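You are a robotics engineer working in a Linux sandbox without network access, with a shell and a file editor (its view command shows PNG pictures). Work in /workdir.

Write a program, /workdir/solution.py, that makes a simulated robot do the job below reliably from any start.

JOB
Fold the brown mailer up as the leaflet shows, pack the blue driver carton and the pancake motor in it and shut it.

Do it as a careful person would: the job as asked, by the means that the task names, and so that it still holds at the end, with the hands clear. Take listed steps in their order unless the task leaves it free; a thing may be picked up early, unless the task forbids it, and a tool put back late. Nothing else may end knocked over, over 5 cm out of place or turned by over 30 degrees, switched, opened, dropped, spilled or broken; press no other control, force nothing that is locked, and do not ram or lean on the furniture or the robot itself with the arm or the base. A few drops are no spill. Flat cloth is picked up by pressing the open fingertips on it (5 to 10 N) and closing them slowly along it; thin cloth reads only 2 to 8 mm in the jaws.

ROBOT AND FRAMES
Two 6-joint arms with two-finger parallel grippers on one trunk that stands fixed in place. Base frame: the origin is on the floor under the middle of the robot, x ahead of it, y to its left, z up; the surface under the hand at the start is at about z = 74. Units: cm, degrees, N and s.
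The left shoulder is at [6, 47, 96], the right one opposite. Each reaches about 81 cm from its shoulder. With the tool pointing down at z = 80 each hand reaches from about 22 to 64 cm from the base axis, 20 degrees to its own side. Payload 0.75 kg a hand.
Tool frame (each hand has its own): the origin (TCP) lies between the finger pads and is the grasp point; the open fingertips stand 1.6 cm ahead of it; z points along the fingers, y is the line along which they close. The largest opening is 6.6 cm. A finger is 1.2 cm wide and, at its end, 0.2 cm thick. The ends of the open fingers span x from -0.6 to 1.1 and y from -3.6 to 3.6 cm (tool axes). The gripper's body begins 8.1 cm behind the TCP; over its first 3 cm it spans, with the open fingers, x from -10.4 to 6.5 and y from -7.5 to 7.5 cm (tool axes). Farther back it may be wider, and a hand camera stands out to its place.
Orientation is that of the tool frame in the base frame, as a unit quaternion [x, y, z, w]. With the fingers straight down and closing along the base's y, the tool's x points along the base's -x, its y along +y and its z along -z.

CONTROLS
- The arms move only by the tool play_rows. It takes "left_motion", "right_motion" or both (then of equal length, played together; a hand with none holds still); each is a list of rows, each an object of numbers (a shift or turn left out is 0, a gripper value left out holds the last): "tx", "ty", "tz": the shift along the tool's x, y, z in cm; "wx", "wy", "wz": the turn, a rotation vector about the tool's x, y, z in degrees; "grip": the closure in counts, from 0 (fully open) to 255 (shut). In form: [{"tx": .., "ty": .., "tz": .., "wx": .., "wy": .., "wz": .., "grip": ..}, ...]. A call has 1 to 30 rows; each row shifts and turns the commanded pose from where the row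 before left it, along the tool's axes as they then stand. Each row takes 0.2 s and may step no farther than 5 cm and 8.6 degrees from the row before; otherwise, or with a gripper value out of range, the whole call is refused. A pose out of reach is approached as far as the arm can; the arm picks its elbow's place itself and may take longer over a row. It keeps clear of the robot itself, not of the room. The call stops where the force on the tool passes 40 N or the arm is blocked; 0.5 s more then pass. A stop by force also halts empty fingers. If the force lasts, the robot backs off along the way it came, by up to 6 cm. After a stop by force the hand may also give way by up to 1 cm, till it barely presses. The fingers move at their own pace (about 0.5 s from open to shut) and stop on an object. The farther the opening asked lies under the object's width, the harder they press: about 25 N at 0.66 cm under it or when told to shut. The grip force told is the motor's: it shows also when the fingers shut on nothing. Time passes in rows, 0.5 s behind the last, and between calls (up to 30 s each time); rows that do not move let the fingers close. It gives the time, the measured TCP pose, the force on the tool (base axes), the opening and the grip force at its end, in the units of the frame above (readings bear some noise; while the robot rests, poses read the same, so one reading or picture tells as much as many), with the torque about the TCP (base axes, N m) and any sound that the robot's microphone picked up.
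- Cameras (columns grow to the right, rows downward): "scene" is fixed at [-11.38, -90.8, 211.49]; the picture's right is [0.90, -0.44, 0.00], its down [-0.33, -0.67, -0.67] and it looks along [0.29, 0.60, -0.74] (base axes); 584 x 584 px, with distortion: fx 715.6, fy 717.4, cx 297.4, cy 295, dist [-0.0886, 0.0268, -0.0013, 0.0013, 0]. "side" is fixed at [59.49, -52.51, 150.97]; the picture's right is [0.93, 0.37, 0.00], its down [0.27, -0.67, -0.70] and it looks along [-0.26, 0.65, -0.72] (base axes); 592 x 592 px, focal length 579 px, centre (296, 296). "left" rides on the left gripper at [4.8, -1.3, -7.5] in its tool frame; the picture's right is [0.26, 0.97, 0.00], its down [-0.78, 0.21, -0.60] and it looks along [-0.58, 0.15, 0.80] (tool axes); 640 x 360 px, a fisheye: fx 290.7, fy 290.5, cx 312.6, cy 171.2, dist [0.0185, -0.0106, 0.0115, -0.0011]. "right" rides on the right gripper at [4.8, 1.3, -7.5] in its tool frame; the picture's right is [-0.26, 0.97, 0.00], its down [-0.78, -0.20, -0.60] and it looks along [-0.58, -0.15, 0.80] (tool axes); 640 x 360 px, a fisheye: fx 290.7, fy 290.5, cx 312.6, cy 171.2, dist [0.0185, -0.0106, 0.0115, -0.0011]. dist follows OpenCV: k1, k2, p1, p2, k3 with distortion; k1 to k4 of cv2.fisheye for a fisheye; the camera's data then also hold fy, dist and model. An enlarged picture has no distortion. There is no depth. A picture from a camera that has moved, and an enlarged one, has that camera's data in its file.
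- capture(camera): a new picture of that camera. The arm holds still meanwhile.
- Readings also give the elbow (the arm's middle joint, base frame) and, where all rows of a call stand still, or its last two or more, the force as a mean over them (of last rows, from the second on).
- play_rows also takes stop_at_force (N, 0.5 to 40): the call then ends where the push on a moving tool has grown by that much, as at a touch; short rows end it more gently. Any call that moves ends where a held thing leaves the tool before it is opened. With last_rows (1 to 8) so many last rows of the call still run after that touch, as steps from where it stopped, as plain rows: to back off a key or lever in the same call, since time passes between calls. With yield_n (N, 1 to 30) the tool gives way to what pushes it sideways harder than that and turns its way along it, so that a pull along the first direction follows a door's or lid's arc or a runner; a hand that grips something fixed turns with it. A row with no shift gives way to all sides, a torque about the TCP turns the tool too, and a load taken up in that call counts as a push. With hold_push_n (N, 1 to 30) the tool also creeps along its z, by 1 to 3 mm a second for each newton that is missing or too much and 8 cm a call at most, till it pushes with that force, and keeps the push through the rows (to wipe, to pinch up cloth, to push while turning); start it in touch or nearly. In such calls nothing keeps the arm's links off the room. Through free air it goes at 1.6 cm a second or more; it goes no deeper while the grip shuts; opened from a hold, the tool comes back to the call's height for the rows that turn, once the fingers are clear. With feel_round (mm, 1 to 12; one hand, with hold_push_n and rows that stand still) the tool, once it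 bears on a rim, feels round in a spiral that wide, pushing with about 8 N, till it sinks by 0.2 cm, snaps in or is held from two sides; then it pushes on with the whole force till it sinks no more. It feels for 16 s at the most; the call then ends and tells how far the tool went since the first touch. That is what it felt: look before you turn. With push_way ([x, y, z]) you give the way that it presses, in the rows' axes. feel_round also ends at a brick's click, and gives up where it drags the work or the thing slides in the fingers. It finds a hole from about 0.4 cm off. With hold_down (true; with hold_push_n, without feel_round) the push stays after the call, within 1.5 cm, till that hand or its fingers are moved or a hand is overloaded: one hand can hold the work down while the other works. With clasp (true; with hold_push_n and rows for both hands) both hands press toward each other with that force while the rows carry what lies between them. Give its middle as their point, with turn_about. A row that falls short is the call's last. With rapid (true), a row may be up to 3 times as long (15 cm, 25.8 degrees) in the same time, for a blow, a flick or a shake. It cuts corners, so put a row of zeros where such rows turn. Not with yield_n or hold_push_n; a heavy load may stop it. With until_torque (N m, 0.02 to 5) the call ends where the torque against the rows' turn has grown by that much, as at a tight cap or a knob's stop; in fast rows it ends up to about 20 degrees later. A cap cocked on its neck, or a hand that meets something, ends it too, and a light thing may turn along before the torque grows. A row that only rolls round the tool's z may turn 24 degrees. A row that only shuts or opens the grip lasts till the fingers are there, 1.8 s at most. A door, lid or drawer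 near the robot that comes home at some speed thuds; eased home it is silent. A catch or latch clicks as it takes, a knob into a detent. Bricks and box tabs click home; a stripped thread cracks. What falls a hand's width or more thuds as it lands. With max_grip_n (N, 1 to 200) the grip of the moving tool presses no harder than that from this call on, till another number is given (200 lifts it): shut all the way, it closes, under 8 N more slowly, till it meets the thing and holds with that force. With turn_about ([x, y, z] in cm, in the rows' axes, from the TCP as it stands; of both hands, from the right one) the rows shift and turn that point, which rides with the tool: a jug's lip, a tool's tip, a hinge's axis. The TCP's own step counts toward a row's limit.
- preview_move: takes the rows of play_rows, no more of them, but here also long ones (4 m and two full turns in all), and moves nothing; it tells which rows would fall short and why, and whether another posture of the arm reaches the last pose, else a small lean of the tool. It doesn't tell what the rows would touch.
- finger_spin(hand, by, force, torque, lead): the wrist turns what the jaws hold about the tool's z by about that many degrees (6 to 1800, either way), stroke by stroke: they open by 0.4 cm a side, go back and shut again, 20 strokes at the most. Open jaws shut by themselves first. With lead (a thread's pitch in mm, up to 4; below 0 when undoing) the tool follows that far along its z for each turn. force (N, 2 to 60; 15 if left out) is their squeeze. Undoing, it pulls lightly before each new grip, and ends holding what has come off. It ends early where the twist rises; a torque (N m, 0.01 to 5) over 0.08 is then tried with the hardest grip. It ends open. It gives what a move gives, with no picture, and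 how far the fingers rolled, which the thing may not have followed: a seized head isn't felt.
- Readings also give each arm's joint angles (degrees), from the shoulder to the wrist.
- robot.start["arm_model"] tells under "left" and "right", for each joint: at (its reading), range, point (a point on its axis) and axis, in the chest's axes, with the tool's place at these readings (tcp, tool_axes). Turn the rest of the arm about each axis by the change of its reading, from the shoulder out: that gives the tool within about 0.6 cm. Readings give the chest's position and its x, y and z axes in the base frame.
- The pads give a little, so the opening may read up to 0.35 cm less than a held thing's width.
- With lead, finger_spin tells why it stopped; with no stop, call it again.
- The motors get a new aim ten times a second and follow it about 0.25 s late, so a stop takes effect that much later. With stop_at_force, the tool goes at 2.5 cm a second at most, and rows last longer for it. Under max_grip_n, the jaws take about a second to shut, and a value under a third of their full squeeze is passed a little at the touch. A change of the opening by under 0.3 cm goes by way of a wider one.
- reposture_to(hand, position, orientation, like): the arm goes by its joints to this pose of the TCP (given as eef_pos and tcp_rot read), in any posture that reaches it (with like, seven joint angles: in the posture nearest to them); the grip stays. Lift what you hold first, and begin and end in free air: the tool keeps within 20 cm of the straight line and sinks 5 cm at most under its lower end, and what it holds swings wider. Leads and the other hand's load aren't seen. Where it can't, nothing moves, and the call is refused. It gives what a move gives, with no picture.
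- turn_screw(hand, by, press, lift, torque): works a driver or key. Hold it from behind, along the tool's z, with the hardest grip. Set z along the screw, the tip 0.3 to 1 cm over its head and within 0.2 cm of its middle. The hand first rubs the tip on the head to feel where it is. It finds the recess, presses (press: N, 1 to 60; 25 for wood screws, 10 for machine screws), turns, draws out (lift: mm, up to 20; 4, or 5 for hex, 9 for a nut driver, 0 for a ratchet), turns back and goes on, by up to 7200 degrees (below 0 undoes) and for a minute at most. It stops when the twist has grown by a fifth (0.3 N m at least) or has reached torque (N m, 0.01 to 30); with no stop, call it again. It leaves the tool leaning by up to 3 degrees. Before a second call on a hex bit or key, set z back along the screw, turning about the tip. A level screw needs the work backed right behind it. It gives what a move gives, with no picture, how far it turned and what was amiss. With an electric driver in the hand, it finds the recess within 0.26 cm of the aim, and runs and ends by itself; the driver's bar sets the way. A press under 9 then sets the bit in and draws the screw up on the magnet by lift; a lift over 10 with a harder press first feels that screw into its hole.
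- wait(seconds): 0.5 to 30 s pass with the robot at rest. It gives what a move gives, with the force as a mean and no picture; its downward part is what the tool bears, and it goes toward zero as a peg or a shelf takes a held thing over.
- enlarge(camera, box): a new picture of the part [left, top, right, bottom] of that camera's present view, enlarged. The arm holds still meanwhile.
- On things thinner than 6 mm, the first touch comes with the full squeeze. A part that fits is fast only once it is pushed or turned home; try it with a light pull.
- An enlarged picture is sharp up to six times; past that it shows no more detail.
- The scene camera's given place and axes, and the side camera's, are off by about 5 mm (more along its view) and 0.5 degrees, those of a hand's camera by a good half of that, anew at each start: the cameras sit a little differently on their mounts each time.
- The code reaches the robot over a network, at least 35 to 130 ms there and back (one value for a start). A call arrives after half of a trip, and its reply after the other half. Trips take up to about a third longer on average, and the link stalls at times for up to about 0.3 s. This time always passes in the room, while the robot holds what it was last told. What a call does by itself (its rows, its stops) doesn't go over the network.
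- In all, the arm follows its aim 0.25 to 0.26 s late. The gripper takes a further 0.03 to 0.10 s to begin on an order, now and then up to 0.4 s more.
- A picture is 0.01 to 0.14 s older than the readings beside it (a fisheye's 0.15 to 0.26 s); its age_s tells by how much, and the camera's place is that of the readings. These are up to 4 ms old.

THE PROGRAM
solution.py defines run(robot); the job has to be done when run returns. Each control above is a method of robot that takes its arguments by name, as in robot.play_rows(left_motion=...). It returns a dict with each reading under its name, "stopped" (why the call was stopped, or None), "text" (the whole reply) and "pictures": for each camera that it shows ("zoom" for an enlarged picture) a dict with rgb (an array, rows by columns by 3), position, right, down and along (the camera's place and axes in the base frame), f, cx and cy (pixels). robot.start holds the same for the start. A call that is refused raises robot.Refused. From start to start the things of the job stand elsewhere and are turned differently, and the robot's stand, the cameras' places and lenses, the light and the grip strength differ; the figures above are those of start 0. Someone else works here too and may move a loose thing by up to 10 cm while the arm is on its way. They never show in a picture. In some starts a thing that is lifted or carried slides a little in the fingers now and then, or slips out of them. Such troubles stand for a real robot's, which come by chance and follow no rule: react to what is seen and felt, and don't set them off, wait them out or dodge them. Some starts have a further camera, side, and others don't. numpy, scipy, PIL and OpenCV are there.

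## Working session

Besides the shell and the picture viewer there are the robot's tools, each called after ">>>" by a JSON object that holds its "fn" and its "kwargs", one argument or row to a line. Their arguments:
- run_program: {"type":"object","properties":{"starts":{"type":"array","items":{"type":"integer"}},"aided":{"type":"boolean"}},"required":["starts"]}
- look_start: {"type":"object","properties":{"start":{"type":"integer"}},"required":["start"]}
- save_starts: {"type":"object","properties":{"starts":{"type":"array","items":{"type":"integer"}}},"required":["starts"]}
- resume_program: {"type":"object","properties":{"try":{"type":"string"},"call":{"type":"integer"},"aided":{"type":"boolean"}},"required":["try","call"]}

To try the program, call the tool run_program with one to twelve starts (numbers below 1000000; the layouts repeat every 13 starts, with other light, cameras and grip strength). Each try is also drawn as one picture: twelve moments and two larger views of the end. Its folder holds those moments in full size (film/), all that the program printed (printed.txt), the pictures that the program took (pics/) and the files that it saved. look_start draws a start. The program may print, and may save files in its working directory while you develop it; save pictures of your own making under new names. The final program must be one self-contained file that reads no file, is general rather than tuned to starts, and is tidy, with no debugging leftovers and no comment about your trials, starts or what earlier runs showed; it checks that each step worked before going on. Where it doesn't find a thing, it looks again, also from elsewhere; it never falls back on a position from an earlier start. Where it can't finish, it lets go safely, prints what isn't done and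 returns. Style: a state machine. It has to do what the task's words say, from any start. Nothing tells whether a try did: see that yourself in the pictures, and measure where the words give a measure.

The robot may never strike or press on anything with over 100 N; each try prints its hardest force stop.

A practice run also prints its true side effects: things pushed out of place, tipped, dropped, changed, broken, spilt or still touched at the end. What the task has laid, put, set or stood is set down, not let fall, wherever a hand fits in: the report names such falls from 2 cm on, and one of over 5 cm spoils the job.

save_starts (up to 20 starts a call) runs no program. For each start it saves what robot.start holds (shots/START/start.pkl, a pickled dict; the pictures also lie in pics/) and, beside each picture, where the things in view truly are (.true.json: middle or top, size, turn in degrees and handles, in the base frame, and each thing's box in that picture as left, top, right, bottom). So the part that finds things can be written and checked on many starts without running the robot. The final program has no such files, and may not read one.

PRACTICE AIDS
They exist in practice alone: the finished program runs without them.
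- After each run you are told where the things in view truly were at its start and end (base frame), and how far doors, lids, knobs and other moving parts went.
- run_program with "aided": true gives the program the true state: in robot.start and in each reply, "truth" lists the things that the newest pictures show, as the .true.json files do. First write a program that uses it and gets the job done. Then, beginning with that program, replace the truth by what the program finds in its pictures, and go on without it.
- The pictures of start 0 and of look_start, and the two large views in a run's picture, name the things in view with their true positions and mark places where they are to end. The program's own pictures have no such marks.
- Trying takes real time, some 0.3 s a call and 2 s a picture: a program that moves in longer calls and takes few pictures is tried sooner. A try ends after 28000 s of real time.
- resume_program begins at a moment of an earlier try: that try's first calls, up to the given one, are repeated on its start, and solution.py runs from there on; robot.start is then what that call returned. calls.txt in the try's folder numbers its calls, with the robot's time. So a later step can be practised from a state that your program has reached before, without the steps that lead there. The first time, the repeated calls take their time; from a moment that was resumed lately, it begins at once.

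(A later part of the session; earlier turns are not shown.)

```bash
cd /workdir && cat src/30_sight.py src/35_eyes.py
```

```text
# ---------------------------------------------------------------- seeing the mailer

def ramp(x, zero, one):
    return np.clip((x - zero) / (one - zero), 0, 1)


def grid(*ranges):
    return np.stack(np.meshgrid(*ranges, indexing="ij"), -1).reshape(-1, len(ranges))


def dot(a, b):
    return (a * b).sum(-1)


def units(v):
    return v / (np.linalg.norm(v, axis=-1, keepdims=True) + 1e-9)


class View:
    """A picture, its camera, and maps that tell card from table and from what is neither, such as the robot."""

    def __init__(self, shot):
        self.shot = shot
        self.told = vec(*shot["position"]), np.column_stack([shot["right"], shot["down"], shot["along"]])
        self.eye, self.axes = self.told
        self.rgb = cv2.GaussianBlur(shot["rgb"].astype(np.float32), (0, 0), 0.8)
        red, blue = self.rgb[..., 0], self.rgb[..., 2]
        warmth = (red - blue) / (red + blue + 20)
        spots = self.project(grid(np.arange(20, 62.0), np.arange(-42, 50.0), [TABLE]))
        level = self.read(blue, spots)
        self.white = max(40, np.percentile(level[level > 0], 90)) if (level > 0).sum() > 20 else 255
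        self.warmth = warmth - (np.median(self.read(warmth, spots)[level >= self.white]) if (level >= self.white).any() else 0)
        self.card = ramp(self.warmth, 0.065, 0.115) * ramp(red / self.white, 0.12, 0.2)
        self.table = (1 - ramp(self.warmth, 0.05, 0.1)) * ramp(blue / self.white, 0.35, 0.5)
        self.tone = blue / self.white
        self.bare = self.table * ramp(self.tone, 0.56, 0.66)

    def project(self, points):
        shot = self.shot
        x, y, z = np.moveaxis((points - self.eye) @ self.axes, -1, 0)
        if shot.get("model") == "fisheye":
            r = np.hypot(x, y) + 1e-9
            angle = np.minimum(np.arctan2(r, z), 1.4)
            scale = angle * np.polyval([*shot["dist"][::-1], 1], angle ** 2) / r
            x, y = x * scale, y * scale
        else:
            x, y = x / np.maximum(z, 0.01), y / np.maximum(z, 0.01)
            if "dist" in shot:
                k1, k2, p1, p2, k3 = shot["dist"]
                r2 = np.minimum(x * x + y * y, 1.5)
                g = np.polyval([k3, k2, k1, 1], r2)
                x, y = x * g + 2 * p1 * x * y + p2 * (r2 + 2 * x * x), y * g + p1 * (r2 + 2 * y * y) + 2 * p2 * x * y
        return np.stack([shot["f"] * x + shot["cx"], shot.get("fy", shot["f"]) * y + shot["cy"]], -1)

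    @staticmethod
    def read(image, pixels):
        """The image's values at these pixels; 0 outside it."""
        flat = np.clip(pixels, -9, 9999).astype(np.float32).reshape(-1, 2)
        rows = np.resize(flat, (len(flat) // 1000 + 1, 1000, 2))
        return cv2.remap(image, rows, None, cv2.INTER_LINEAR).ravel()[:len(flat)].reshape(pixels.shape[:-1])


class Cut:
    """The flat blank as a raster of panel numbers, with points along its edges and over its faces."""

    def __init__(self):
        self.raster = np.full((500, 500), -1, np.int16)
        for k, panel in enumerate(PANELS.values()):
            cv2.fillPoly(self.raster, [np.round((panel.outline[:, ::-1] * 10 + (249.5, 149.5)) * 16).astype(np.int32)], k, shift=4)
        names = list(PANELS)
        self.parent = np.array([names.index(panel.parent or "floor") for panel in PANELS.values()])
        self.moves = np.eye(len(names), dtype=bool)
        for k in range(1, len(names)):
            self.moves[:, k] |= self.moves[:, self.parent[k]]
        rows = []
        for k, panel in enumerate(PANELS.values()):
            corners = np.c_[panel.outline, np.zeros(len(panel.outline))]
            sense = np.sign(np.cross(corners, np.roll(corners, -1, 0))[:, 2].sum())
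            for a, b in zip(corners, np.roll(corners, -1, 0)):
                count = int(np.linalg.norm(b - a) / 0.9)
                for share in (np.arange(count) + 0.5) / max(1, count):
                    point, out = a + share * (b - a), sense * np.cross(unit(b - a), UP)
                    beside = self.panel_at(point + 0.14 * out)
                    crease = k > 0 and beside == self.parent[k] and abs(out @ panel.axis) < 0.1
                    if crease or beside < 0 or self.parent[beside] != k:
                        rows.append((k, crease, *point, *out))
        rows = np.array(rows, float)
        self.owner, self.crease, self.point, self.out = rows[:, 0].astype(int), rows[:, 1] > 0, rows[:, 2:5], rows[:, 5:8]
        face = grid(np.arange(-11.6, 29, 1.3), np.arange(-22.1, 23, 1.3), [0])
        self.face = face[np.all([self.panel_at(face + (du, dv, 0)) >= 0 for du, dv in grid((-0.4, 0.4), (-0.4, 0.4))], 0)]
        self.face_owner = self.panel_at(self.face)

    def panel_at(self, points):
        return self.raster[np.clip(points[..., 0] * 10 + 150, 0, 499).astype(int), np.clip(points[..., 1] * 10 + 250, 0, 499).astype(int)]


CUT = Cut()
Edges = namedtuple("Edges", "owner point along across free dark")


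class Shape:
    """The mailer in one state, ready to be compared with pictures."""

    def __init__(self, box):
        self.R, self.t = map(np.array, zip(*box.frames().values()))
        R, k = self.R[CUT.owner], CUT.owner
        self.point = np.einsum("nij,nj->ni", R, CUT.point) + self.t[k]
        self.out, self.normal, self.parent_normal = np.einsum("nij,nj->ni", R, CUT.out), R[:, :, 2], self.R[CUT.parent[k], :, 2]
        self.along = np.cross(self.normal, self.out)
        self.keep = ~CUT.crease | (dot(self.normal, self.parent_normal) < cos(30))
        self.face = np.einsum("nij,nj->ni", self.R[CUT.face_owner], CUT.face) + self.t[CUT.face_owner]

    def hits(self, eye, points):
        """For each panel and each line of sight, how many cm before the point it goes through the panel; NaN if it doesn't."""
        start, rays = np.einsum("kji,kj->ki", self.R, eye - self.t)[:, None], (points - eye) @ self.R
        share = -start[..., 2] / (rays[..., 2] + 1e-9)
        hit = (CUT.panel_at(start + share[..., None] * rays) == np.arange(len(self.R))[:, None]) & (share > 0)
        return np.where(hit, (1 - share) * np.linalg.norm(points - eye, axis=1), np.nan)

    def edges(self, eye):
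        """The edges that an eye sees. free: against the table. dark: the cut face shows."""
        k, crease = CUT.owner[self.keep], CUT.crease[self.keep]
        point, along, out, normal, other = (a[self.keep] for a in (self.point, self.along, self.out, self.normal, self.parent_normal))
        ray = units(point - eye)
        across = units(np.cross(ray, along))
        across *= np.sign(dot(across, out) + 1e-9)[:, None]
        beyond, here = np.split(self.hits(eye, np.vstack([point + 0.3 * across, point])), 2, axis=1)
        rows = np.arange(len(k))
        here[k, rows] = beyond[k, rows] = np.nan
        fold = crease & ~np.isnan(beyond[CUT.parent[k], rows])
        here[CUT.parent[k[crease]], rows[crease]] = beyond[CUT.parent[k[crease]], rows[crease]] = np.nan
        seen = ~((beyond > 0.1) | (here > 0.1)).any(0) & (np.abs(dot(ray, along)) < 0.95)
        corner = -np.sign(dot(normal, ray))[:, None] * (normal + other) / np.maximum(0.6, 1 + dot(normal, other))[:, None]
        swell = np.where(fold, dot(corner, across), np.where(crease, 1, np.abs(dot(normal, across))))
        free, dark = ~fold & np.isnan(beyond).all(0), ~crease & (dot(out, ray) < -0.35)
        return Edges(*(a[seen] for a in (k, point + CARD / 2 * swell[:, None] * across, along, across, free, dark)))


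def match(view, edges, reach):
    """How far off each edge the picture shows one (cm), how clearly (0 to 1), whether it could show, and the cm per pixel."""
    at, across, along = (view.project(edges.point + 0.1 * way) for way in (0, edges.across, edges.along))
    across, along = 10 * (across - at), 10 * (along - at)
    pixel = 1 / np.maximum(1, np.linalg.norm(across, axis=1))
    step = np.maximum(0.7 * np.median(pixel), reach / 14) if len(pixel) else 1
    count, probe = int(reach / step) + 1, int(np.ceil(0.5 / step))
    offsets = step * np.arange(-count - probe, count + probe + 1)
    line = at[:, None] + offsets[:, None] * across[:, None]
    tone = sum(view.read(view.tone, line + share * along[:, None]) for share in (-0.22, 0, 0.22)) / 3
    card, table = view.read(view.card, line), view.read(view.table, line)
    known = np.minimum(*(np.minimum(1, card[:, i] + view.read(view.bare, line[:, i])) for i in (count, count + 2 * probe)))

    def shifted(values, by):
        return values[:, probe + by:len(offsets) - probe + by]

    rise = shifted(tone, 1) - shifted(tone, -1)
    within = np.maximum(shifted(card, -probe), shifted(card, -(probe + 1) // 2))
    contrast = np.where((edges.free | edges.dark)[:, None], rise, np.abs(rise)) / (shifted(tone, 1) + shifted(tone, -1) + 0.2)
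    valid = within * np.where(edges.free[:, None], np.maximum(shifted(table, probe), 0.4 * shifted(card, probe)), shifted(card, probe))
    offsets = offsets[probe:-probe]
    clear = np.maximum(0, contrast) * valid
    clear *= np.pad((clear[:, 1:-1] >= clear[:, :-2]) & (clear[:, 1:-1] >= clear[:, 2:]), ((0, 0), (1, 1)))
    clear = np.tanh(clear / 0.07) * np.exp(-(offsets / reach) ** 2)
    best, rows = np.clip(clear.argmax(1), 1, len(offsets) - 2), np.arange(len(at))
    a, b, c = (np.abs(rise[rows, best + i]) for i in (-1, 0, 1))
    offset = offsets[best] + step * np.clip((a - c) / np.minimum(2 * (a - 2 * b + c), -1e-6), -1, 1)
    return offset, clear[rows, best], known, pixel


def moved_by(hinges):
    """Which panels these creases move."""
    return CUT.moves[[HINGES.index(name) for name in hinges]].any(0)


def agreement(views, box):
    """For each panel: how many edge points the pictures bear out, how many they could, and how many points of card lie where none is."""
    shape, total = Shape(box), np.zeros((len(PANELS), 3))
    for view in views:
        edges = shape.edges(view.eye)
        _, clear, known, _ = match(view, edges, 0.45)
        np.add.at(total[:, :2], edges.owner, np.where(edges.free, 1.5, 1)[:, None] * np.c_[clear, np.maximum(clear, known)])
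        np.add.at(total[:, 2], CUT.face_owner, np.maximum(view.read(view.bare, view.project(shape.face)), shape.face[:, 2] < TABLE - 0.5))
    return total


def merits(views, box):
    return agreement(views, box) @ (1.2, -0.4, -1)


def locate(views, box, span, swivel, unsure=()):
    """Slide and turn the mailer over the table till its outline fits, from coarse to fine."""
    box, sure = box.copy(), ~moved_by(unsure)
    while span > 0.5:
        count = int(np.clip(span / 1.5, 4, 8))
        step = span / count
        trials = grid(*[np.linspace(-span, span, 2 * count + 1)] * 2, np.linspace(-swivel, swivel, 2 * int(np.ceil(swivel / step / 3)) + 1))
        turns, centre, shape = Rotation.from_euler("z", trials[:, 2], degrees=True).as_matrix(), box.point(0, 0, 0), Shape(box)
        votes = -0.05 * np.abs(trials / (step, step, 3 * step)).sum(1)
        for view in views:
            edges = shape.edges(view.eye)
            point, across = (a[edges.free & sure[edges.owner]][::1 + (step > 1)] for a in (edges.point, edges.across))
            sides = np.vstack([point - max(step, 0.4) * across, point + max(step, 0.4) * across]) - centre
            pixels = view.project(sides @ turns.transpose(0, 2, 1) + (centre + trials * (1, 1, 0))[:, None])
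            inside, outside = np.split(view.read(view.card - view.table, pixels), 2, axis=1)
            votes += (inside - outside).sum(1)
        box.place += trials[votes.argmax()]
        span, swivel = 1.5 * step, min(swivel, 6 * step)
    return box


def scan(views, box, name, loose):
    """The state in which this crease, and the loose ones that hang on it, fit best."""
    panel, moved = PANELS[name], moved_by([name])
    later = [other for other, hangs in zip(HINGES, moved) if hangs and other != name and other in loose]
    states = [box]
    if name in loose:
        lever = np.linalg.norm(np.cross(panel.axis, CUT.point[moved[CUT.owner]] - panel.pivot), axis=1).max()
        angles = np.sort(np.r_[box.angles[name], np.arange(*loose[name], np.degrees(0.5 / max(lever, 5)))])
        table, cost = np.array([merits(views, box.copy(**{name: a})) for a in angles]), np.abs(angles - box.angles[name]) / 12
        alone = table[:, ~moved_by(later)].sum(1) - cost
        peaks = [i for i in np.argsort(-alone) if alone[i] >= max(alone.max() - 12, alone[max(0, i - 1):i + 2].max())]
        states = [box.copy(**{name: angles[i]}) for i in {np.argmax(table.sum(1) - cost), *peaks[:2 * bool(later)]}]
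    for child in HINGES:
        if PANELS[child].parent == name and later:
            states = [scan(views, state, child, loose) for state in states]
    return likeliest(views, states, box)


def likeliest(views, states, expected):
    def score(state):
        return merits(views, state).sum() - sum(abs(state.angles[name] - expected.angles[name]) for name in HINGES) / 12

    return max(states, key=score) if len(states) > 1 else states[0]


def track(views, box, loose, span=2.5, swivel=7):
    """The mailer's state in these pictures. loose: the creases that may have moved far, with their limits."""
    unsure = [name for name in loose if name != "floor"]
    guess = max(box, locate(views, box, span, swivel, unsure), key=lambda state: merits(views, state)[~moved_by(unsure)].sum())
    doubt = {name: 3 if name in loose else 0.01 if name == "floor" else 1 for name in HINGES}
    state = refine(views, scan(views, guess, "floor", loose), doubt)
    near = {name: np.clip(state.angles[name] + vec(-12, 12), *loose[name]) for name in unsure}
    return refine(views, scan(views, state, "floor", near), doubt)


def settle(equations, doubt, reaches):
    """Robust least squares on edge offsets. equations(x, reach) gives slopes, offsets, their spreads and weights."""
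    x = np.zeros(len(doubt))
    for reach in reaches:
        slopes, offset, spread, clear = equations(x, reach)
        spread, step = np.hypot(spread, reach / 6), np.zeros(len(x))
        for _ in range(4):
            weight = clear * (clear > 0.25) / spread ** 2 / (1 + ((offset - slopes @ step) / spread) ** 2 / 2)
            information = slopes.T @ (slopes * weight[:, None]) + np.diag(doubt ** -2.0)
            step = np.linalg.solve(information, slopes.T @ (weight * offset) - x / doubt ** 2)
        x = x + step
    return x, np.linalg.inv(information)


def refine(views, box, doubt):
    """Fit the mailer's place and creases to the edges. doubt: degrees for each crease."""
    def state(x):
        return Mailer(*box.place + x[:3], {name: box.angles[name] + d for name, d in zip(HINGES, x[3:])})

    def equations(x, reach):
        shape, parts = Shape(state(x)), []
        axes = np.array([R @ panel.axis for R, panel in zip(shape.R, PANELS.values())])
        pivots = np.array([R @ panel.pivot for R, panel in zip(shape.R, PANELS.values())]) + shape.t
        for i, view in enumerate(views):
            edges = shape.edges(view.eye)
            offset, clear, _, pixel = match(view, edges, reach)
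            turning = np.radians(dot(np.cross(axes[:, None], edges.point - pivots[:, None]), edges.across)) * CUT.moves[:, edges.owner]
            slip = np.zeros((len(offset), 2 * len(views)))
            slip[:, 2 * i:2 * i + 2] = edges.across @ view.axes[:, :2]
            yawing = np.radians(np.cross(edges.point - box.point(0, 0, 0), edges.across)[:, 2])
            parts.append((np.c_[edges.across[:, :2], yawing, turning.T, slip], offset - slip @ x[3 + len(HINGES):],
                          np.hypot(0.04, 0.5 * pixel) * np.where(edges.free, 1, 2), clear))
        return map(np.concatenate, zip(*parts))

    x, _ = settle(equations, np.r_[0.5, 0.5, 2, [doubt[name] for name in HINGES], np.full(2 * len(views), 0.015)], (0.8, 0.6, 0.45, 0.35))
    return state(x)


def aim(view, box, doubt=vec(1.5, 1.5, 1.5, 4, 4, 4)):
    """Correct a camera's pose by the flat blank, which lies at box. Gives the covariance of that pose."""
    seen = locate([view], box, 7, 9)
    Q = rz(box.place[2] - seen.place[2])
    to_blank = view.eye - box.point(0, 0, 0)
    moved = box.point(0, 0, 0) + Q @ (view.eye - seen.point(0, 0, 0))
    swing = np.degrees(np.cross(unit(moved - box.point(0, 0, 0)), unit(to_blank)))
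    eye, axes, shape = view.eye, turn(swing) @ Q @ view.axes, Shape(box)

    def equations(x, reach):
        view.eye, view.axes = eye + x[:3], turn(x[3:]) @ axes
        edges = shape.edges(view.eye)
        offset, clear, _, pixel = match(view, edges, reach)
        slopes = -np.c_[edges.across, np.radians(np.cross(edges.point - view.eye, edges.across))]
        return slopes, offset, np.hypot(0.03, 0.5 * pixel), clear * edges.free

    x, covariance = settle(equations, doubt, (2, 1.5, 1, 0.7, 0.5, 0.35, 0.35))
    view.eye, view.axes = eye + x[:3], turn(x[3:]) @ axes
    return covariance


# ---------------------------------------------------------------- seeing the things to pack

Thing = namedtuple("Thing", "name hand length width parking")
MOTOR = Thing("pancake motor", "right", 4.8, 4.8, (47, -34))
CARTON = Thing("driver carton", "left", 7.2, 4.6, (42, 47))
THICK = 1.8


def find(view, thing):
    """The thing's place and turn if the picture shows all of it lying flat, else None."""
    red, green = view.rgb[..., 0], view.rgb[..., 1]
    if thing is CARTON:
        mark = body = ramp(-view.warmth, 0.2, 0.3)
    else:
        mark = ramp((red - green) / (red + green + 20), 0.12, 0.18)
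        body = np.maximum(mark, (1 - view.card) * ramp(view.tone, 0.36, 0.26))
    step, corner = 0.125, vec(18, -48)
    pixels = view.project(grid(np.arange(corner[0], 64, step), np.arange(corner[1], 66, step), [TABLE + THICK / 2]).reshape(368, -1, 3))
    body, mark = (view.read(body, pixels) > 0.5).astype(np.uint8), view.read(mark, pixels)
    body = cv2.morphologyEx(body, cv2.MORPH_CLOSE, cv2.getStructuringElement(cv2.MORPH_ELLIPSE, (9, 9)))
    for hole in cv2.findContours(body, cv2.RETR_LIST, cv2.CHAIN_APPROX_SIMPLE)[0]:
        if cv2.contourArea(hole) * step ** 2 < 20:
            cv2.drawContours(body, [hole], -1, 1, -1)
    body = cv2.morphologyEx(body, cv2.MORPH_OPEN, cv2.getStructuringElement(cv2.MORPH_ELLIPSE, (7, 7) if thing is MOTOR else (3, 3)))
    found = []
    for contour in cv2.findContours(body, cv2.RETR_LIST, cv2.CHAIN_APPROX_SIMPLE)[0]:
        rectangle = cv2.minAreaRect(contour)
        column, row = rectangle[0]
        at = corner + step * vec(row, column)
        smear = THICK * np.linalg.norm(at - view.eye[:2]) / (view.eye[2] - TABLE)
        excess = step * np.sort(rectangle[1]) - (thing.width, thing.length)
        colour = mark[max(0, int(row) - 14):int(row) + 15, max(0, int(column) - 14):int(column) + 15].mean()
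        if -0.5 < excess.min() and excess.max() < 0.6 + smear and colour > 0.01 and body[int(row), int(column)] \
                and cv2.contourArea(contour) * step ** 2 > 0.65 * thing.width * thing.length:
            corners = cv2.boxPoints(rectangle)
            dy, dx = max(corners[1] - corners[0], corners[2] - corners[1], key=np.linalg.norm)
            found.append((colour, *at, 0 if thing is MOTOR else wrap(2 * np.degrees(np.arctan2(dy, dx))) / 2))
    return vec(*max(found)[1:]) if found else None


# ---------------------------------------------------------------- hands and eyes
# Poses are written for the left hand in the mailer's axes and mirrored for the right one.

WIDE = 6.6
TIP = vec(0.4, 0, FINGER_END)
EYE, SIGHT = vec(4.8, -1.3, -7.5), unit((-0.36, 0.09, 0.93))
WORK_PLACE = vec(35.4, 8, 24)
SQUARE_PLACE = vec(36, 0, 0)
LID_PLACE = vec(33.5, 2.5, 0)
WALLS = ("front", "back")
SIDE = {"outer": (0, 100), "top": (0, 100), "inner": (0, 135)}


def tilt(out=0, back=0, spin=0):
    """Fingers down, the hand spun about them and then leaning to its own side and toward the robot."""
    return turn((-out, -back, 0)) @ rz(spin) @ DOWN


def pad(gap):
    """The end of one finger's pad; the sign of gap picks the finger."""
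    return TIP + vec(0, gap / 2, 0)


def closure(gap):
    return 255 * (1 - gap / WIDE)


def other(hand):
    return HANDS[hand == "left"]


Sighting = namedtuple("Sighting", "hand q mount view")


def camera_pose(sighting, cal):
    """Where a hand's camera really was."""
    p, R = true_pose(sighting.hand, sighting.q, cal)
    return p + R @ (sighting.mount[0] + cal[6:9]), R @ turn(cal[9:12]) @ sighting.mount[1]


def fit_arms(sightings, blank, cal):
    """Both arms' calibrations and the blank's place from pictures of the flat blank, and how far each picture disagrees."""
    doubt = np.r_[np.tile(np.repeat((3, 3, 0.3, 0.3, 0.1, 0.3, 0.4), 3), 2), 3, 3, 3]
    play = np.diag(np.repeat((0.025, 0.05), 3) ** 2)
    whiten = [np.linalg.cholesky(np.linalg.inv(2 * aim(s.view, blank) + play)).T for s in sightings]
    centre, x = blank.point(0, 0, 0), np.r_[cal["left"], cal["right"], 0, 0, 0]

    def miss(s, x):
        (eye, axes), Q = camera_pose(s, x[:21]), rz(x[23])
        return np.r_[eye - centre - vec(*x[21:23], 0) - Q @ (s.view.eye - centre), turn_of(axes @ (Q @ s.view.axes).T)]

    for softness in (60, 30, 15, 8, 5, 4):
        information, pull, misses = np.diag(doubt ** -2.0), -x / doubt ** 2, []
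        for s, W in zip(sightings, whiten):
            own = np.r_[21 * HANDS.index(s.hand) + np.arange(21), 42:45]
            now = W @ miss(s, x[own])
            slopes = np.array([W @ miss(s, x[own] + step) - now for step in 0.01 * np.eye(24)]).T / 0.01
            weight = 1 / (1 + now @ now / softness ** 2)
            information[np.ix_(own, own)] += weight * slopes.T @ slopes
            pull[own] -= weight * slopes.T @ now
            misses.append(np.linalg.norm(now))
        x = x + np.linalg.solve(information, pull)
    return dict(left=x[:21], right=x[21:42]), Mailer(*blank.place + x[42:]), np.array(misses)


class Eyes(Rig):
    """The robot with what it knows of the mailer."""

    def __init__(self, robot):
        super().__init__(robot)
        self.box = Mailer(35, 8, 0)
        self.scene = None
        self.scene_fix = np.zeros(3), np.eye(3)
        self.holder = None
        self.loose = {}

    def way(self, hand, point, attitude, tip=TIP, grip=None, push=(0, 0, 0), off=0):
        """The pose that puts the tool's point tip there, or off cm short of it."""
        M = np.diag([1, SIGN[hand], 1])
        R = self.box.axes @ M @ attitude @ M
        return Way(self.box.point(*M @ point) - R @ M @ tip - off * R[:, 2], R, grip, self.box.axes @ M @ push)

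    def where(self, hand, tip=TIP):
        """Where the tool's point tip is, in the terms of way."""
        M = np.diag([1, SIGN[hand], 1])
        p, R = self.arms[hand].pose
        return M @ self.box.axes.T @ (p + R @ M @ tip - self.box.point(0, 0, 0))

    def go(self, hand, path, speed=3.0, **options):
        self.move({hand: path}, speed, **options)

    def travel(self, paths, **options):
        """A long move through the air."""
        self.move(paths, 4, free=True, swing=True, **options)

    def sighting(self, hand):
        view, arm = View(self.call("capture", camera=hand)["pictures"][hand]), self.arms[hand]
        p, R = arm.tcp
        sighting = Sighting(hand, arm.q, (R.T @ (view.eye - p), R.T @ view.axes), view)
        view.eye, view.axes = camera_pose(sighting, arm.cal)
        return sighting

    def overview(self, centre, size):
        """The scene camera's enlarged picture of what lies within size of centre."""
        height, width = self.scene.rgb.shape[:2]
        half = min(size * self.scene.shot["f"] / np.linalg.norm(centre - self.scene.eye), width / 2 - 1, height / 2 - 1)
        x, y = np.clip(self.scene.project(centre), half, (width - 1 - half, height - 1 - half))
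        view = View(self.call("enlarge", camera="scene", box=[int(x - half), int(y - half), int(x + half), int(y + half)])["pictures"]["zoom"])
        view.eye, view.axes = view.eye + self.scene_fix[0], self.scene_fix[1] @ view.axes
        return view

    def facing(self, hand, target, distance, attitude):
        """The pose in which the hand's camera has the target in free view."""
        return self.way(hand, target, attitude, EYE + distance * SIGHT, OPEN)

    def learn_arms(self):
        """Find the blank, and learn from pictures of it where the hands and the cameras really are."""
        self.box, self.scene = Mailer(34, 6, 0), View(self.call("capture", camera="scene")["pictures"]["scene"])
        sightings = []
        for u, v, distance, *lean in ((0, 2, 42, 10, 10, -90), (0, 11, 26, 56, -10, -75), (0, 15, 25, 52, 5, 0), (0, 19, 25, 22, 8, 85),
                                      (10, 14, 27, 10, 26, 20), (5, 13, 27, 25, -20, -30), (8, 9, 24, 25, 15, -60), (4, 4, 36, 10, 8, -90)):
            self.travel({hand: self.facing(hand, vec(u, v, 0), distance, tilt(*lean)) for hand in HANDS}, rest=1)
            sightings += [self.sighting(hand) for hand in HANDS]
        overview = self.overview(self.box.point(6, 2, 0), 36)
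        blank = locate([overview] + [s.view for s in sightings[:2] + sightings[-2:]], self.box, 18, 60)
        cal = {hand: arm.cal for hand, arm in self.arms.items()}
        for part in (sightings[:2] + sightings[-4:], sightings):
            cal, blank, misses = fit_arms(part, blank, cal)
            for s in sightings:
                s.view.eye, s.view.axes = camera_pose(s, cal[s.hand])
        print("cal", blank.place, misses, "\n", cal["left"], "\n", cal["right"])  #D
        if max(np.sum(misses[0::2] > 5), np.sum(misses[1::2] > 5)) > 2 or not self.fits([s.view for s in sightings[-2:]], blank):
            raise Trouble("the pictures of the blank don't agree")
        for hand, arm in self.arms.items():
            arm.cal = cal[hand]
        self.box = blank
        aim(overview, blank, np.repeat((0.6, 0.7), 3))
        self.scene_fix = overview.eye - overview.told[0], overview.axes @ overview.told[1].T

    @staticmethod
    def fits(views, box):
        borne_out, possible, astray = agreement(views, box)[1:].sum(0)
        return borne_out > max(40, 0.58 * possible) and astray < 0.06 * possible

    def lookout(self, hand, shift=0):
        target = vec(2, 4, 8) if self.box.angles["back"] > 50 else vec(5, 5, 0)
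        return self.facing(hand, target, 38 + shift / 3, tilt(8 + shift, 12 - shift, -90))

    def side_view(self, hand):
        """A picture of a side flap from beyond its end, in which its slope shows."""
        self.travel({hand: self.facing(hand, vec(0, 19, 1), 22, tilt(52, 5))}, rest=1)
        return self.sighting(hand).view

    def look(self, *taken):
        """Raise the free hands and see how the mailer stands now; self.loose names the creases that have been worked on."""
        free = [hand for hand in HANDS if hand != self.holder]
        for shift in (0, 14):
            self.travel({hand: self.lookout(hand, shift) for hand in free}, rest=1)
            views = [self.overview(self.box.point(4, 0, 6), 27 + shift), *(self.sighting(hand).view for hand in free), *taken]
            box = self.make_out(views)
            if self.fits(views, box):
                self.box, self.loose = box, {}
                return
        raise Trouble("the mailer isn't seen clearly")

    def make_out(self, views):
        """Track the mailer; if the pictures don't bear that out, search farther, and free the creases of the panels that are amiss."""
        box = track(views, self.box, self.loose)
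        if not self.fits(views, box):
            print("poor fit", agreement(views, box).sum(0))  #D
            box = likeliest(views, [box, track(views, locate(views, self.box, 12, 35), self.loose)], self.box)
        amiss = agreement(views, box) @ (-3, 1, 2) > 8
        amiss[0] = False
        more = {name: limits for name, limits in self.unlocked().items() if amiss[moved_by([name])].any() and name not in self.loose}
        if amiss.any(): print("amiss", [n for n, a in zip(HINGES, amiss) if a], list(more))  #D
        return likeliest(views, [box, track(views, box, {**more, **self.loose})], self.box) if more else box

    def unlocked(self):
        """The creases that can still move by themselves or by a knock, with their limits."""
        angles = self.box.angles
        loose = {"front": (0, 110), "back": (0, 110), "lid": (-10, 95), "tuck": (-20, 115), "left wing": (-20, 130), "right wing": (-20, 130)}
        if angles["back"] < 40:
            loose["floor"] = (0, 25)
        for side in HANDS:
            loose.update({f"{side} {name}": limits for name, limits in SIDE.items()})
            if angles[side + " outer"] > 80:
                loose.update(front=(70, 95), back=(70, 95))
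            else:
                loose.update({f"{side} {wall} ear": (-45, 135) for wall in WALLS})
        return loose

    def downward(self, hand, at, distance):
        """Look at a place on the table from above."""
        R, M = DOWN @ ry(6), np.diag([1, SIGN[hand], 1])
        self.travel({hand: Way(vec(*at[:2], TABLE + 1) - R @ M @ (EYE + distance * SIGHT), R, OPEN)}, rest=1)
        return self.sighting(hand).view

    def search(self, thing):
        """Look over the table till the thing is seen."""
        side = SIGN[thing.hand]
        place = find(self.overview(vec(38, 5 + 28 * side, TABLE), 32), thing)
        for at in ((38, 5 + 31 * side), (48, 5 + 36 * side), (32, 5 + 22 * side), (46, 5 + 10 * side), (32, 5 + 42 * side)):
            if place is None:
                place = find(self.downward(thing.hand, at, 44), thing)
        if place is None:
            place = find(self.overview(vec(38, 5, TABLE), 60), thing)
        if place is None:
            raise Trouble(f"the {thing.name} isn't to be seen")
        return place
```

```bash
cd /workdir && cat dev/sum.py | head -40; cat dev/lk.py; ls runs/099_start15 | head -80; tail -40 runs/099_start15/printed.txt | cut -c1-330
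```

```text
import sys,glob,re
for d in sorted(glob.glob(f'/workdir/runs/{sys.argv[1]}_*'),key=lambda d:int(d.split('start')[-1])):
    L=open(d+'/out.txt').read().split('\n'); o=[]
    for l in L:
        m=re.match(r'--- (.*) (\d+)$',l)
        if m:
            if int(m[2])>1: o.append(m[1].replace('the ','')+' '+m[2])
        elif re.match(r'(STOP|poor|amiss|GAVE|Gave|DONE|[a-z_]+: )',l): o.append('<'+l[:int(sys.argv[2]) if len(sys.argv)>2 else 70]+'>')
        elif 'no click' in l: o.append('noclick')
        elif 'thud' in l: o.append('THUD')
    print(d.split('/')[-1],'; '.join(o))
exec(open('/workdir/dev/v.py').read())
def load(f):
    d=pickle.load(open(f if f.startswith('/') else '/workdir/runs/'+f+'.pkl','rb')); vs=[]
    for shot,eye,axes in d['views']:
        v=View({**shot,'rgb':cv2.imdecode(shot['rgb'],1)}); v.eye,v.axes=eye,axes; vs.append(v)
    d['views']=vs; return d
def maps(v): return (np.dstack([v.card,v.table,v.table])*255).astype(np.uint8)
def mk(t): return Mailer(*t[0],t[1])
def truebox(d): return Mailer(*d['true'][0],{**d['est'][1],**d['true'][1]})
calls.txt
film
film.png
look01.pkl
look02.pkl
look03.pkl
look04.pkl
look05.pkl
look06.pkl
look07.pkl
look08.pkl
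look09.pkl
look10.pkl
look11.pkl
look12.pkl
look13.pkl
look14.pkl
look15.pkl
look16.pkl
look17.pkl
look18.pkl
look19.pkl
look20.pkl
look21.pkl
look22.pkl
look25.pkl
look26.pkl
look27.pkl
look28.pkl
look29.pkl
look30.pkl
look31.pkl
look32.pkl
look33.pkl
look34.pkl
out.txt
pics
points.pkl
printed.txt
solution.py
thing23.pkl
thing24.pkl
```

```bash
cd /workdir && tail -60 runs/099_start15/out.txt | cut -c1-260; cat dev/v.py; cat dev/dbg.py
```

```text
[267 686s] at edge [ 0.34 22.91  0.06] | l e=[-0.03 -0.09 -0.03] F=[-4 14  6]
[268 688s] started [ 0.46 22.6   2.06] | l e=[0.09 0.02 0.02] F=[ 0 12 -5]
[269 694s] top | l e=[ 0.07 -0.28  0.31] F=[0 7 1]
[275 706s 1233r] LOOK21 [36.6   0.89 -0.48] d[ 0.08 -0.02 -0.18] err[ 0.09  0.01 -0.15] fit 494/560/0 Li=26 Rt=88(-5) Ri=91(+5)
--- rolling the left wall 1
[278 720s] up [36.52  0.88 -0.33] t0  | l e=[0.42 0.32 0.35] F=[ 0  1 13] | r e=[0.19 0.08 0.25] F=[-2 -2 23]
[281 732s] rolled [36.52  1.08 -0.33] t0  | l e=[-0.13  0.31 -0.53] F=[-1  7  1] | r e=[0.29 0.02 0.11] F=[ -2 -10  18]
   NOTE 284 heard: click, click
[284 739s] seated | l e=[-0.16 -0.06 -0.18] F=[ 1  1 24] | r e=[0.26 0.11 0.12] F=[-2 -8 18]
[288 755s] seated | l e=[-0.16  0.06 -0.35] F=[-2  1 22] | r e=[-0.07 -0.08 -0.04] F=[ 5  3 -2]
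[293 766s 1354r] LOOK22 [36.5   0.9   0.98] d[-0.11  0.01  1.46] err[0.08 0.02 0.3 ] fit 706/794/0 F=86 B=85 Lo=90 Lt=91(-3) Li=89(+4) Rt=88(-4) Ri=91(+5)
--- packing the pancake motor 1
hover pancake motor [ 46.59 -34.09   0.  ] [ 46.69 -34.12   0.  ]
gap 4.7
gap 4.7
gap 4.7
[302 796s] down 4.7 | r e=[-0.04 -0.03 -0.08] F=[0 0 2]
inspect pancake motor [36.59 -2.34  0.  ]
--- packing the driver carton 1
hover driver carton [ 41.3   46.55 -13.5 ] [ 41.54  46.44 -13.57]
gap 4.46
gap 4.46
gap 4.46
[317 833s] down 4.46 | l e=[-0.08  0.    0.07] F=[0 0 2]
inspect driver carton [36.56  4.    0.  ]
[327 848s 1471r] LOOK25 [36.5   0.9   1.06] d[-0.    0.    0.08] err[0.08 0.02 0.38] fit 713/795/0 Lt=91(-3) Li=89(+4) Rt=89(-4) Ri=91(+4)
--- turning the wings in 1
[331 867s] turned [37.22  0.98 -0.33] t0  | l e=[ 0.27  0.28 -0.09] F=[-3  7  0] | r e=[ 0.42 -0.39 -0.1 ] F=[-5 -9  1]
[336 876s 1521r] LOOK26 [37.33  0.96  0.39] d[ 0.83  0.05 -0.67] err[ 0.11 -0.02  0.71] fit 712/826/0 B=86 lid=4 Lt=91(-3) Li=89(+4) Lw=56 Rt=89(-4) Ri=91(+4) Rw=56
--- setting the wings 1
[340 899s] pinched [37.42  1.18 -0.33] t0  | l e=[0.21 0.19 0.01] F=[-5  6  0] | r e=[ 0.25 -0.33 -0.11] F=[-6 -6  1]
[341 904s] opened [37.52  1.28 -0.33] t0  | l e=[-0.04 -0.01  0.08] F=[ 8 -4 -3] | r e=[-0.04 -0.04  0.01] F=[ 8  5 -3]
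[347 915s 1585r] LOOK27 [37.55  1.23 -0.03] d[ 0.22  0.27 -0.42] err[ 0.03 -0.05  0.29] fit 705/826/0 B=85 lid=6 Lt=91(-3) Li=89(+3) Lw=95 Rt=89(-4) Ri=91(+4) Rw=93
--- centring the box 1
[355 940s 1625r] LOOK28 [33.56  2.45  0.3 ] d[ 0.06 -0.05  0.3 ] err[ 0.03 -0.05  0.62] fit 699/817/0 Li=89(+3) Rt=90(-3) Ri=90(+4)
--- creasing the tuck 1
[361 962s] turned [33.03  2.6   0.67] t0  | l e=[0.27 0.06 0.12] F=[-3  4  6] | r e=[-0.15  0.09  0.25] F=[ 7  4 -4]
[368 975s 1693r] LOOK29 [33.14  2.53  0.94] d[-0.41  0.08  0.64] err[ 0.02 -0.07  0.27] fit 708/828/0 F=86 B=86 lid=4 tuck=53 Li=89(+3) Rt=90(-3) Ri=90(+3)
--- tucking the lid in 1
[372 994s] pressed in [32.73  2.6  -0.33] t0  | l e=[-0.37  0.   -0.55] F=[0 0 8] | r e=[-0.16  0.07 -0.15] F=[-8 -6  3]
[373 996s] pinched [32.73  2.6  -0.33] t0  | l e=[-0.27 -0.02 -0.23] F=[  8 -11   2] | r e=[-0.15  0.09 -0.15] F=[-7 -6  3]
[374 1003s] 70 [32.73  2.7  -0.33] t0  | l e=[-0.41 -0.2   0.15] F=[-2 -2  7] | r e=[-0.3   0.11  0.02] F=[13  8 -6]
[375 1006s] righted [32.93  2.7  -0.33] t0  | l e=[ 0.56  0.2  -0.02] F=[-2  4  3] | r e=[-0.1  -0.   -0.03] F=[-6 -4  3]
[376 1009s] 88 [32.53  2.8  -1.33] t0  | l e=[ 0.25  0.42 -0.37] F=[ 2  0 14] | r e=[-0.09 -0.01 -0.04] F=[-6 -4  2]
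[382 1019s 1778r] LOOK30 [32.55  2.72 -0.92] d[-0.6   0.18 -1.86] err[0.02 0.02 0.41] fit 644/679/0 F=89 B=91 lid=91 tuck=93 Li=89(+3) Ri=90(+3)
--- pressing the lid home 1
[385 1034s] lid | l e=[-0.24  0.19  0.07] F=[-1  3 22] | r e=[0.01 0.1  0.34] F=[2 3 0]
[390 1039s 1813r] LOOK31 [32.56  2.7  -0.95] d[ 0.01 -0.02 -0.03] err[ 0.03 -0.    0.38] fit 675/717/0 F=89 B=91 lid=86(-5) tuck=98 Li=89(+3) Ri=90(+3)
--- pressing the lid home 2
[393 1052s] lid | l e=[-0.18  0.22  0.14] F=[-4  8 22] | r e=[-0.09 -0.16  0.14] F=[2 3 1]
[398 1057s 1849r] LOOK32 [32.61  2.6  -0.75] d[ 0.05 -0.1   0.19] err[-0.02 -0.01  0.57] fit 649/693/0 F=89 B=91 lid=86(-5) tuck=98 Li=89(+3) Ri=90(+3)
--- pressing the lid home 3
[401 1076s] lid | l e=[-0.16  0.2   0.15] F=[-1  2 24] | r e=[-0.19 -0.2   0.18] F=[ 1  2 -1]
[406 1081s 1887r] LOOK33 [32.66  2.49 -0.72] d[ 0.06 -0.1   0.03] err[ 0.04 -0.01  0.6 ] fit 636/676/0 F=89 B=91 lid=86(-5) tuck=92 Li=89(+3) Ri=90(+3)
--- pressing the lid home 4
[409 1096s] lid | l e=[-0.1   0.13  0.13] F=[-2  4 24] | r e=[-0.2  -0.16  0.28] F=[0 1 0]
[414 1102s 1923r] LOOK34 [32.7   2.36 -0.67] d[ 0.04 -0.13  0.06] err[-0.02 -0.04  0.66] fit 648/692/0 F=89 B=91 lid=86(-5) tuck=98 Li=89(+3) Ri=90(+3)
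--- pressing the lid home 5
GAVE UP pressing the lid home 1101.5 1923
Gave up pressing the lid home. Not done: shutting the lid.
import pickle,json,time,glob,sys
for f in ('00_head','10_arm','20_mailer','30_sight','35_eyes'): exec(compile(open(f'/workdir/src/{f}.py').read(),f,'exec'))
from PIL import Image
np.set_printoptions(precision=2,suppress=True,linewidth=200)
def overlay(view,box,S=1,reach=.45,im=None):
    im=cv2.resize(view.shot['rgb'],None,fx=S,fy=S,interpolation=cv2.INTER_CUBIC) if im is None else im
    e=Shape(box).edges(view.eye); o,c,k,_=match(view,e,reach)
    a,b=view.project(e.point-.3*e.along),view.project(e.point+.3*e.along)
    for i in range(len(a)):
        col=(255,0,0) if c[i]<.25 and k[i]>.5 else (255,0,255) if c[i]<.25 else (0,255,0) if e.free[i] else (0,200,255)
        if max(abs(a[i]).max(),abs(b[i]).max())<3000: cv2.line(im,*[tuple((((q+.5)*S-.5)*16).astype(int)) for q in (a[i],b[i])],col,1,cv2.LINE_AA,4)
    return im
def montage(ims,C,path='/workdir/pics/a.png',w=None):
    if w: ims=[cv2.resize(i,None,fx=w/max(i.shape),fy=w/max(i.shape),interpolation=cv2.INTER_AREA) for i in ims]
    H,W=max(i.shape[0] for i in ims),max(i.shape[1] for i in ims); out=np.zeros((H*((len(ims)-1)//C+1),W*C,3),np.uint8)
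    for n,i in enumerate(ims): out[n//C*H:n//C*H+i.shape[0],n%C*W:n%C*W+i.shape[1]]=i
    Image.fromarray(out).save(path)

LONG={'front wall':'front','back wall':'back','lid':'lid','tuck flap':'tuck'}
for s_ in HANDS:
    for a_,b_ in (('front ear','front ear'),('back ear','back ear'),('outer wall','outer'),('wall top','top'),('inner wall','inner'),('lid wing','wing')): LONG[s_+' '+a_]=s_+' '+b_
SHORT={n:(n[0].upper()+''.join(w[0] for w in n.split()[1:]) if n not in('lid','tuck','floor') else n) for n in HINGES}
PEEK=True; OVERRIDE=False; RESUME=None; UNTIL=None; STRICT=False
def pack_view(v): return ({**v.shot,'rgb':cv2.imencode('.png',v.shot['rgb'])[1]},v.eye,v.axes)
class Dev(Job):
    def __init__(s,robot):
        s.T={}; s.n=0; s.A={}; s.moving=set(); robot.job=s; s.gauge=None; s.t0=time.time(); s.points=[]; s.looks=0; s.seen={}
        Job.__init__(s,robot); s.note(robot.start)
        global RESUME
        if isinstance(RESUME,list): RESUME=min(RESUME,key=lambda R:sum(np.abs(s.arms[h].q-R['arms'][h]['q_goal']).sum() for h in HANDS))
    def note(s,r):
        s.fresh={t['name'].replace('brown mailer ',''):t for t in r.get('truth',[])}; s.T.update(s.fresh); s.t=r.get('time_s',getattr(s,'t',0))
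        if r.get('pictures'): s.seen.update({LONG[n]:t['now'] for n,t in s.fresh.items() if 'now' in t}); s.A.update(s.seen)
    def call(s,name,**k):
        if name not in('capture','enlarge'): s.seen={}
        r=Job.call(s,name,**k); s.n+=1; s.note(r)
        if r['stopped']: print('STOP',s.n,r['stopped'][:150])
        for l in r['text'].split('\n'):
            if 'sound' in l or 'click' in l or 'thud' in l or 'short' in l or 'heard' in l: print('   NOTE',s.n,l[:200])
        return r
    def move(s,*a,**k):
        s.swinging=k.get('swing',False); return Job.move(s,*a,**k)
    def show(s,tag,hs=HANDS):
        print(f'[{s.n} {s.t:.0f}s] {tag}',*[f'| {h[0]} e={s.arms[h].pose[0]-s.arms[h].goal[0]} F={s.arms[h].force.round().astype(int)}' for h in hs])
    def true_place(s):
        m=s.T['brown mailer']; p=vec(*m['centre'][:2],m['yaw']+90)
        if s.gauge is None: s.gauge=s.box.place.copy(),p
        e,t=s.gauge; return vec(*(e[:2]+(rz(e[2]-t[2])@vec(*(p-t)[:2],0))[:2]),p[2]+e[2]-t[2])
    def truth(s):
        if 'brown mailer' not in s.T: return ''
        return f"{s.true_place()} t{s.T['brown mailer']['tilt']} "+' '.join(f'{SHORT[n]}={a:.0f}' for n,a in s.seen.items() if abs(a)>1.5)
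    def peek(s,tag):
        if PEEK and not MOCK: s.overview(s.box.point(2,0,7),17)
        s.show(tag+' '+s.truth())
    def learn_arms(s):
        Job.learn_arms(s)
        if 'brown mailer' in s.T: s.true_place()
    def sighting(s,hand):
        s.last=Job.sighting(s,hand); return s.last
    def dump_last(s,thing,place):
        print('inspect',thing.name,place); s.looks+=1; pickle.dump(dict(views=[pack_view(s.last.view)],thing=thing.name,box=(s.box.place,s.box.angles)),open(f'thing{s.looks:02d}.pkl','wb'))
    def make_out(s,views):
        box,loose=s.box,s.loose; t0=time.time(); b=Job.make_out(s,views); s.looks+=1; aided='brown mailer' in s.T
        pickle.dump(dict(views=[pack_view(v) for v in views],prior=(box.place,box.angles),loose=loose,est=(b.place,b.angles),true=(s.true_place(),dict(s.seen)) if aided else None,what=s.what),open(f'look{s.looks:02d}.pkl','wb'))
        ag=agreement(views,b)[1:].sum(0); err={n:b.angles[n]-a for n,a in s.seen.items()}
        print(f'[{s.n} {s.t:.0f}s {time.time()-s.t0:.0f}r] LOOK{s.looks} {b.place} d{b.place-box.place} err{b.place-s.true_place() if aided else ""} fit {ag[0]:.0f}/{ag[1]:.0f}/{ag[2]:.0f}',
              ' '.join(f'{SHORT[n]}={b.angles[n]:.0f}'+(f'({err[n]:+.0f})' if abs(err.get(n,0))>1.5 else '') for n in HINGES if n in loose or abs(err.get(n,0))>2.5))
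        if aided and OVERRIDE and (np.abs((b.place-s.true_place())/(.5,.5,2)).max()>1 or any(abs(e)>(4 if n=='back' else 10) for n,e in err.items())):
            print('OVERRIDE',s.truth()); b=Mailer(*s.true_place(),{**b.angles,**s.seen})
        return b
    def fits(s,views,box):
        ok=Job.fits(views,box)
        if not ok and OVERRIDE and s.gauge: print('would not fit',agreement(views,box).sum(0)); return True
        return ok
    what=''
    def attempt(s,what,most=4,loose=()):
        s.what=what
        if STRICT and what.startswith('getting over'): raise GiveUp('strict')
        if UNTIL and what.startswith(UNTIL): raise GiveUp('until')
        Job.attempt(s,what,most,loose)
    def checkpoint(s,state):
        if MOCK: return
        s.points.append(dict(n=s.n+(RESUME['n'] if RESUME else 0),state=state.__name__,box=(s.box.place.tolist(),{k:float(v) for k,v in s.box.angles.items()}),holder=s.holder,tries=dict(s.tries),clicked=list(s.clicked),packed=[t.name for t in s.packed],places={t.name:p.tolist() for t,p in s.places.items()},
            fix=[a.tolist() for a in s.scene_fix],gauge=s.gauge and [a.tolist() for a in s.gauge],
            arms={h:{k:(getattr(a,k).tolist() if k!='command' else [c.tolist() for c in a.command]) for k in('cal','lag','cov','way','run','command','q_goal','push')} for h,a in s.arms.items()}))
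        pickle.dump(s.points,open('points.pkl','wb'))
    def calibrate(s):
        if not RESUME: return Job.calibrate(s)
        R=RESUME; s.box=Mailer(*R['box'][0],R['box'][1]); s.holder=R['holder']; s.tries=Counter(R['tries']); s.clicked=set(R['clicked']); s.packed={t for t in(MOTOR,CARTON) if t.name in R.get('packed',[])}; s.places={t:np.array(R['places'][t.name]) for t in(MOTOR,CARTON) if t.name in R['places']}
        s.scene_fix=tuple(map(np.array,R['fix'])); s.gauge=R['gauge'] and tuple(map(np.array,R['gauge']))
        for h,a in s.arms.items():
            for k,v in R['arms'][h].items(): setattr(a,k,np.array(v) if k!='command' else tuple(map(np.array,v)))
        s.scene=View(s.call('capture',camera='scene')['pictures']['scene'])
        if s.tries['placing the blank']: s.loose={'front':(0,100),'back':(0,100)}; s.look()
        return getattr(s,R['state'])
def run(robot):
    job=Dev(robot)
    try: job.work(); print('DONE',job.t,round(time.time()-job.t0),job.truth())
    except GiveUp as reason:
        print('GAVE UP',reason,job.t,round(time.time()-job.t0))
        if not STRICT and not UNTIL and not MOCK: job.give_up(reason)
```

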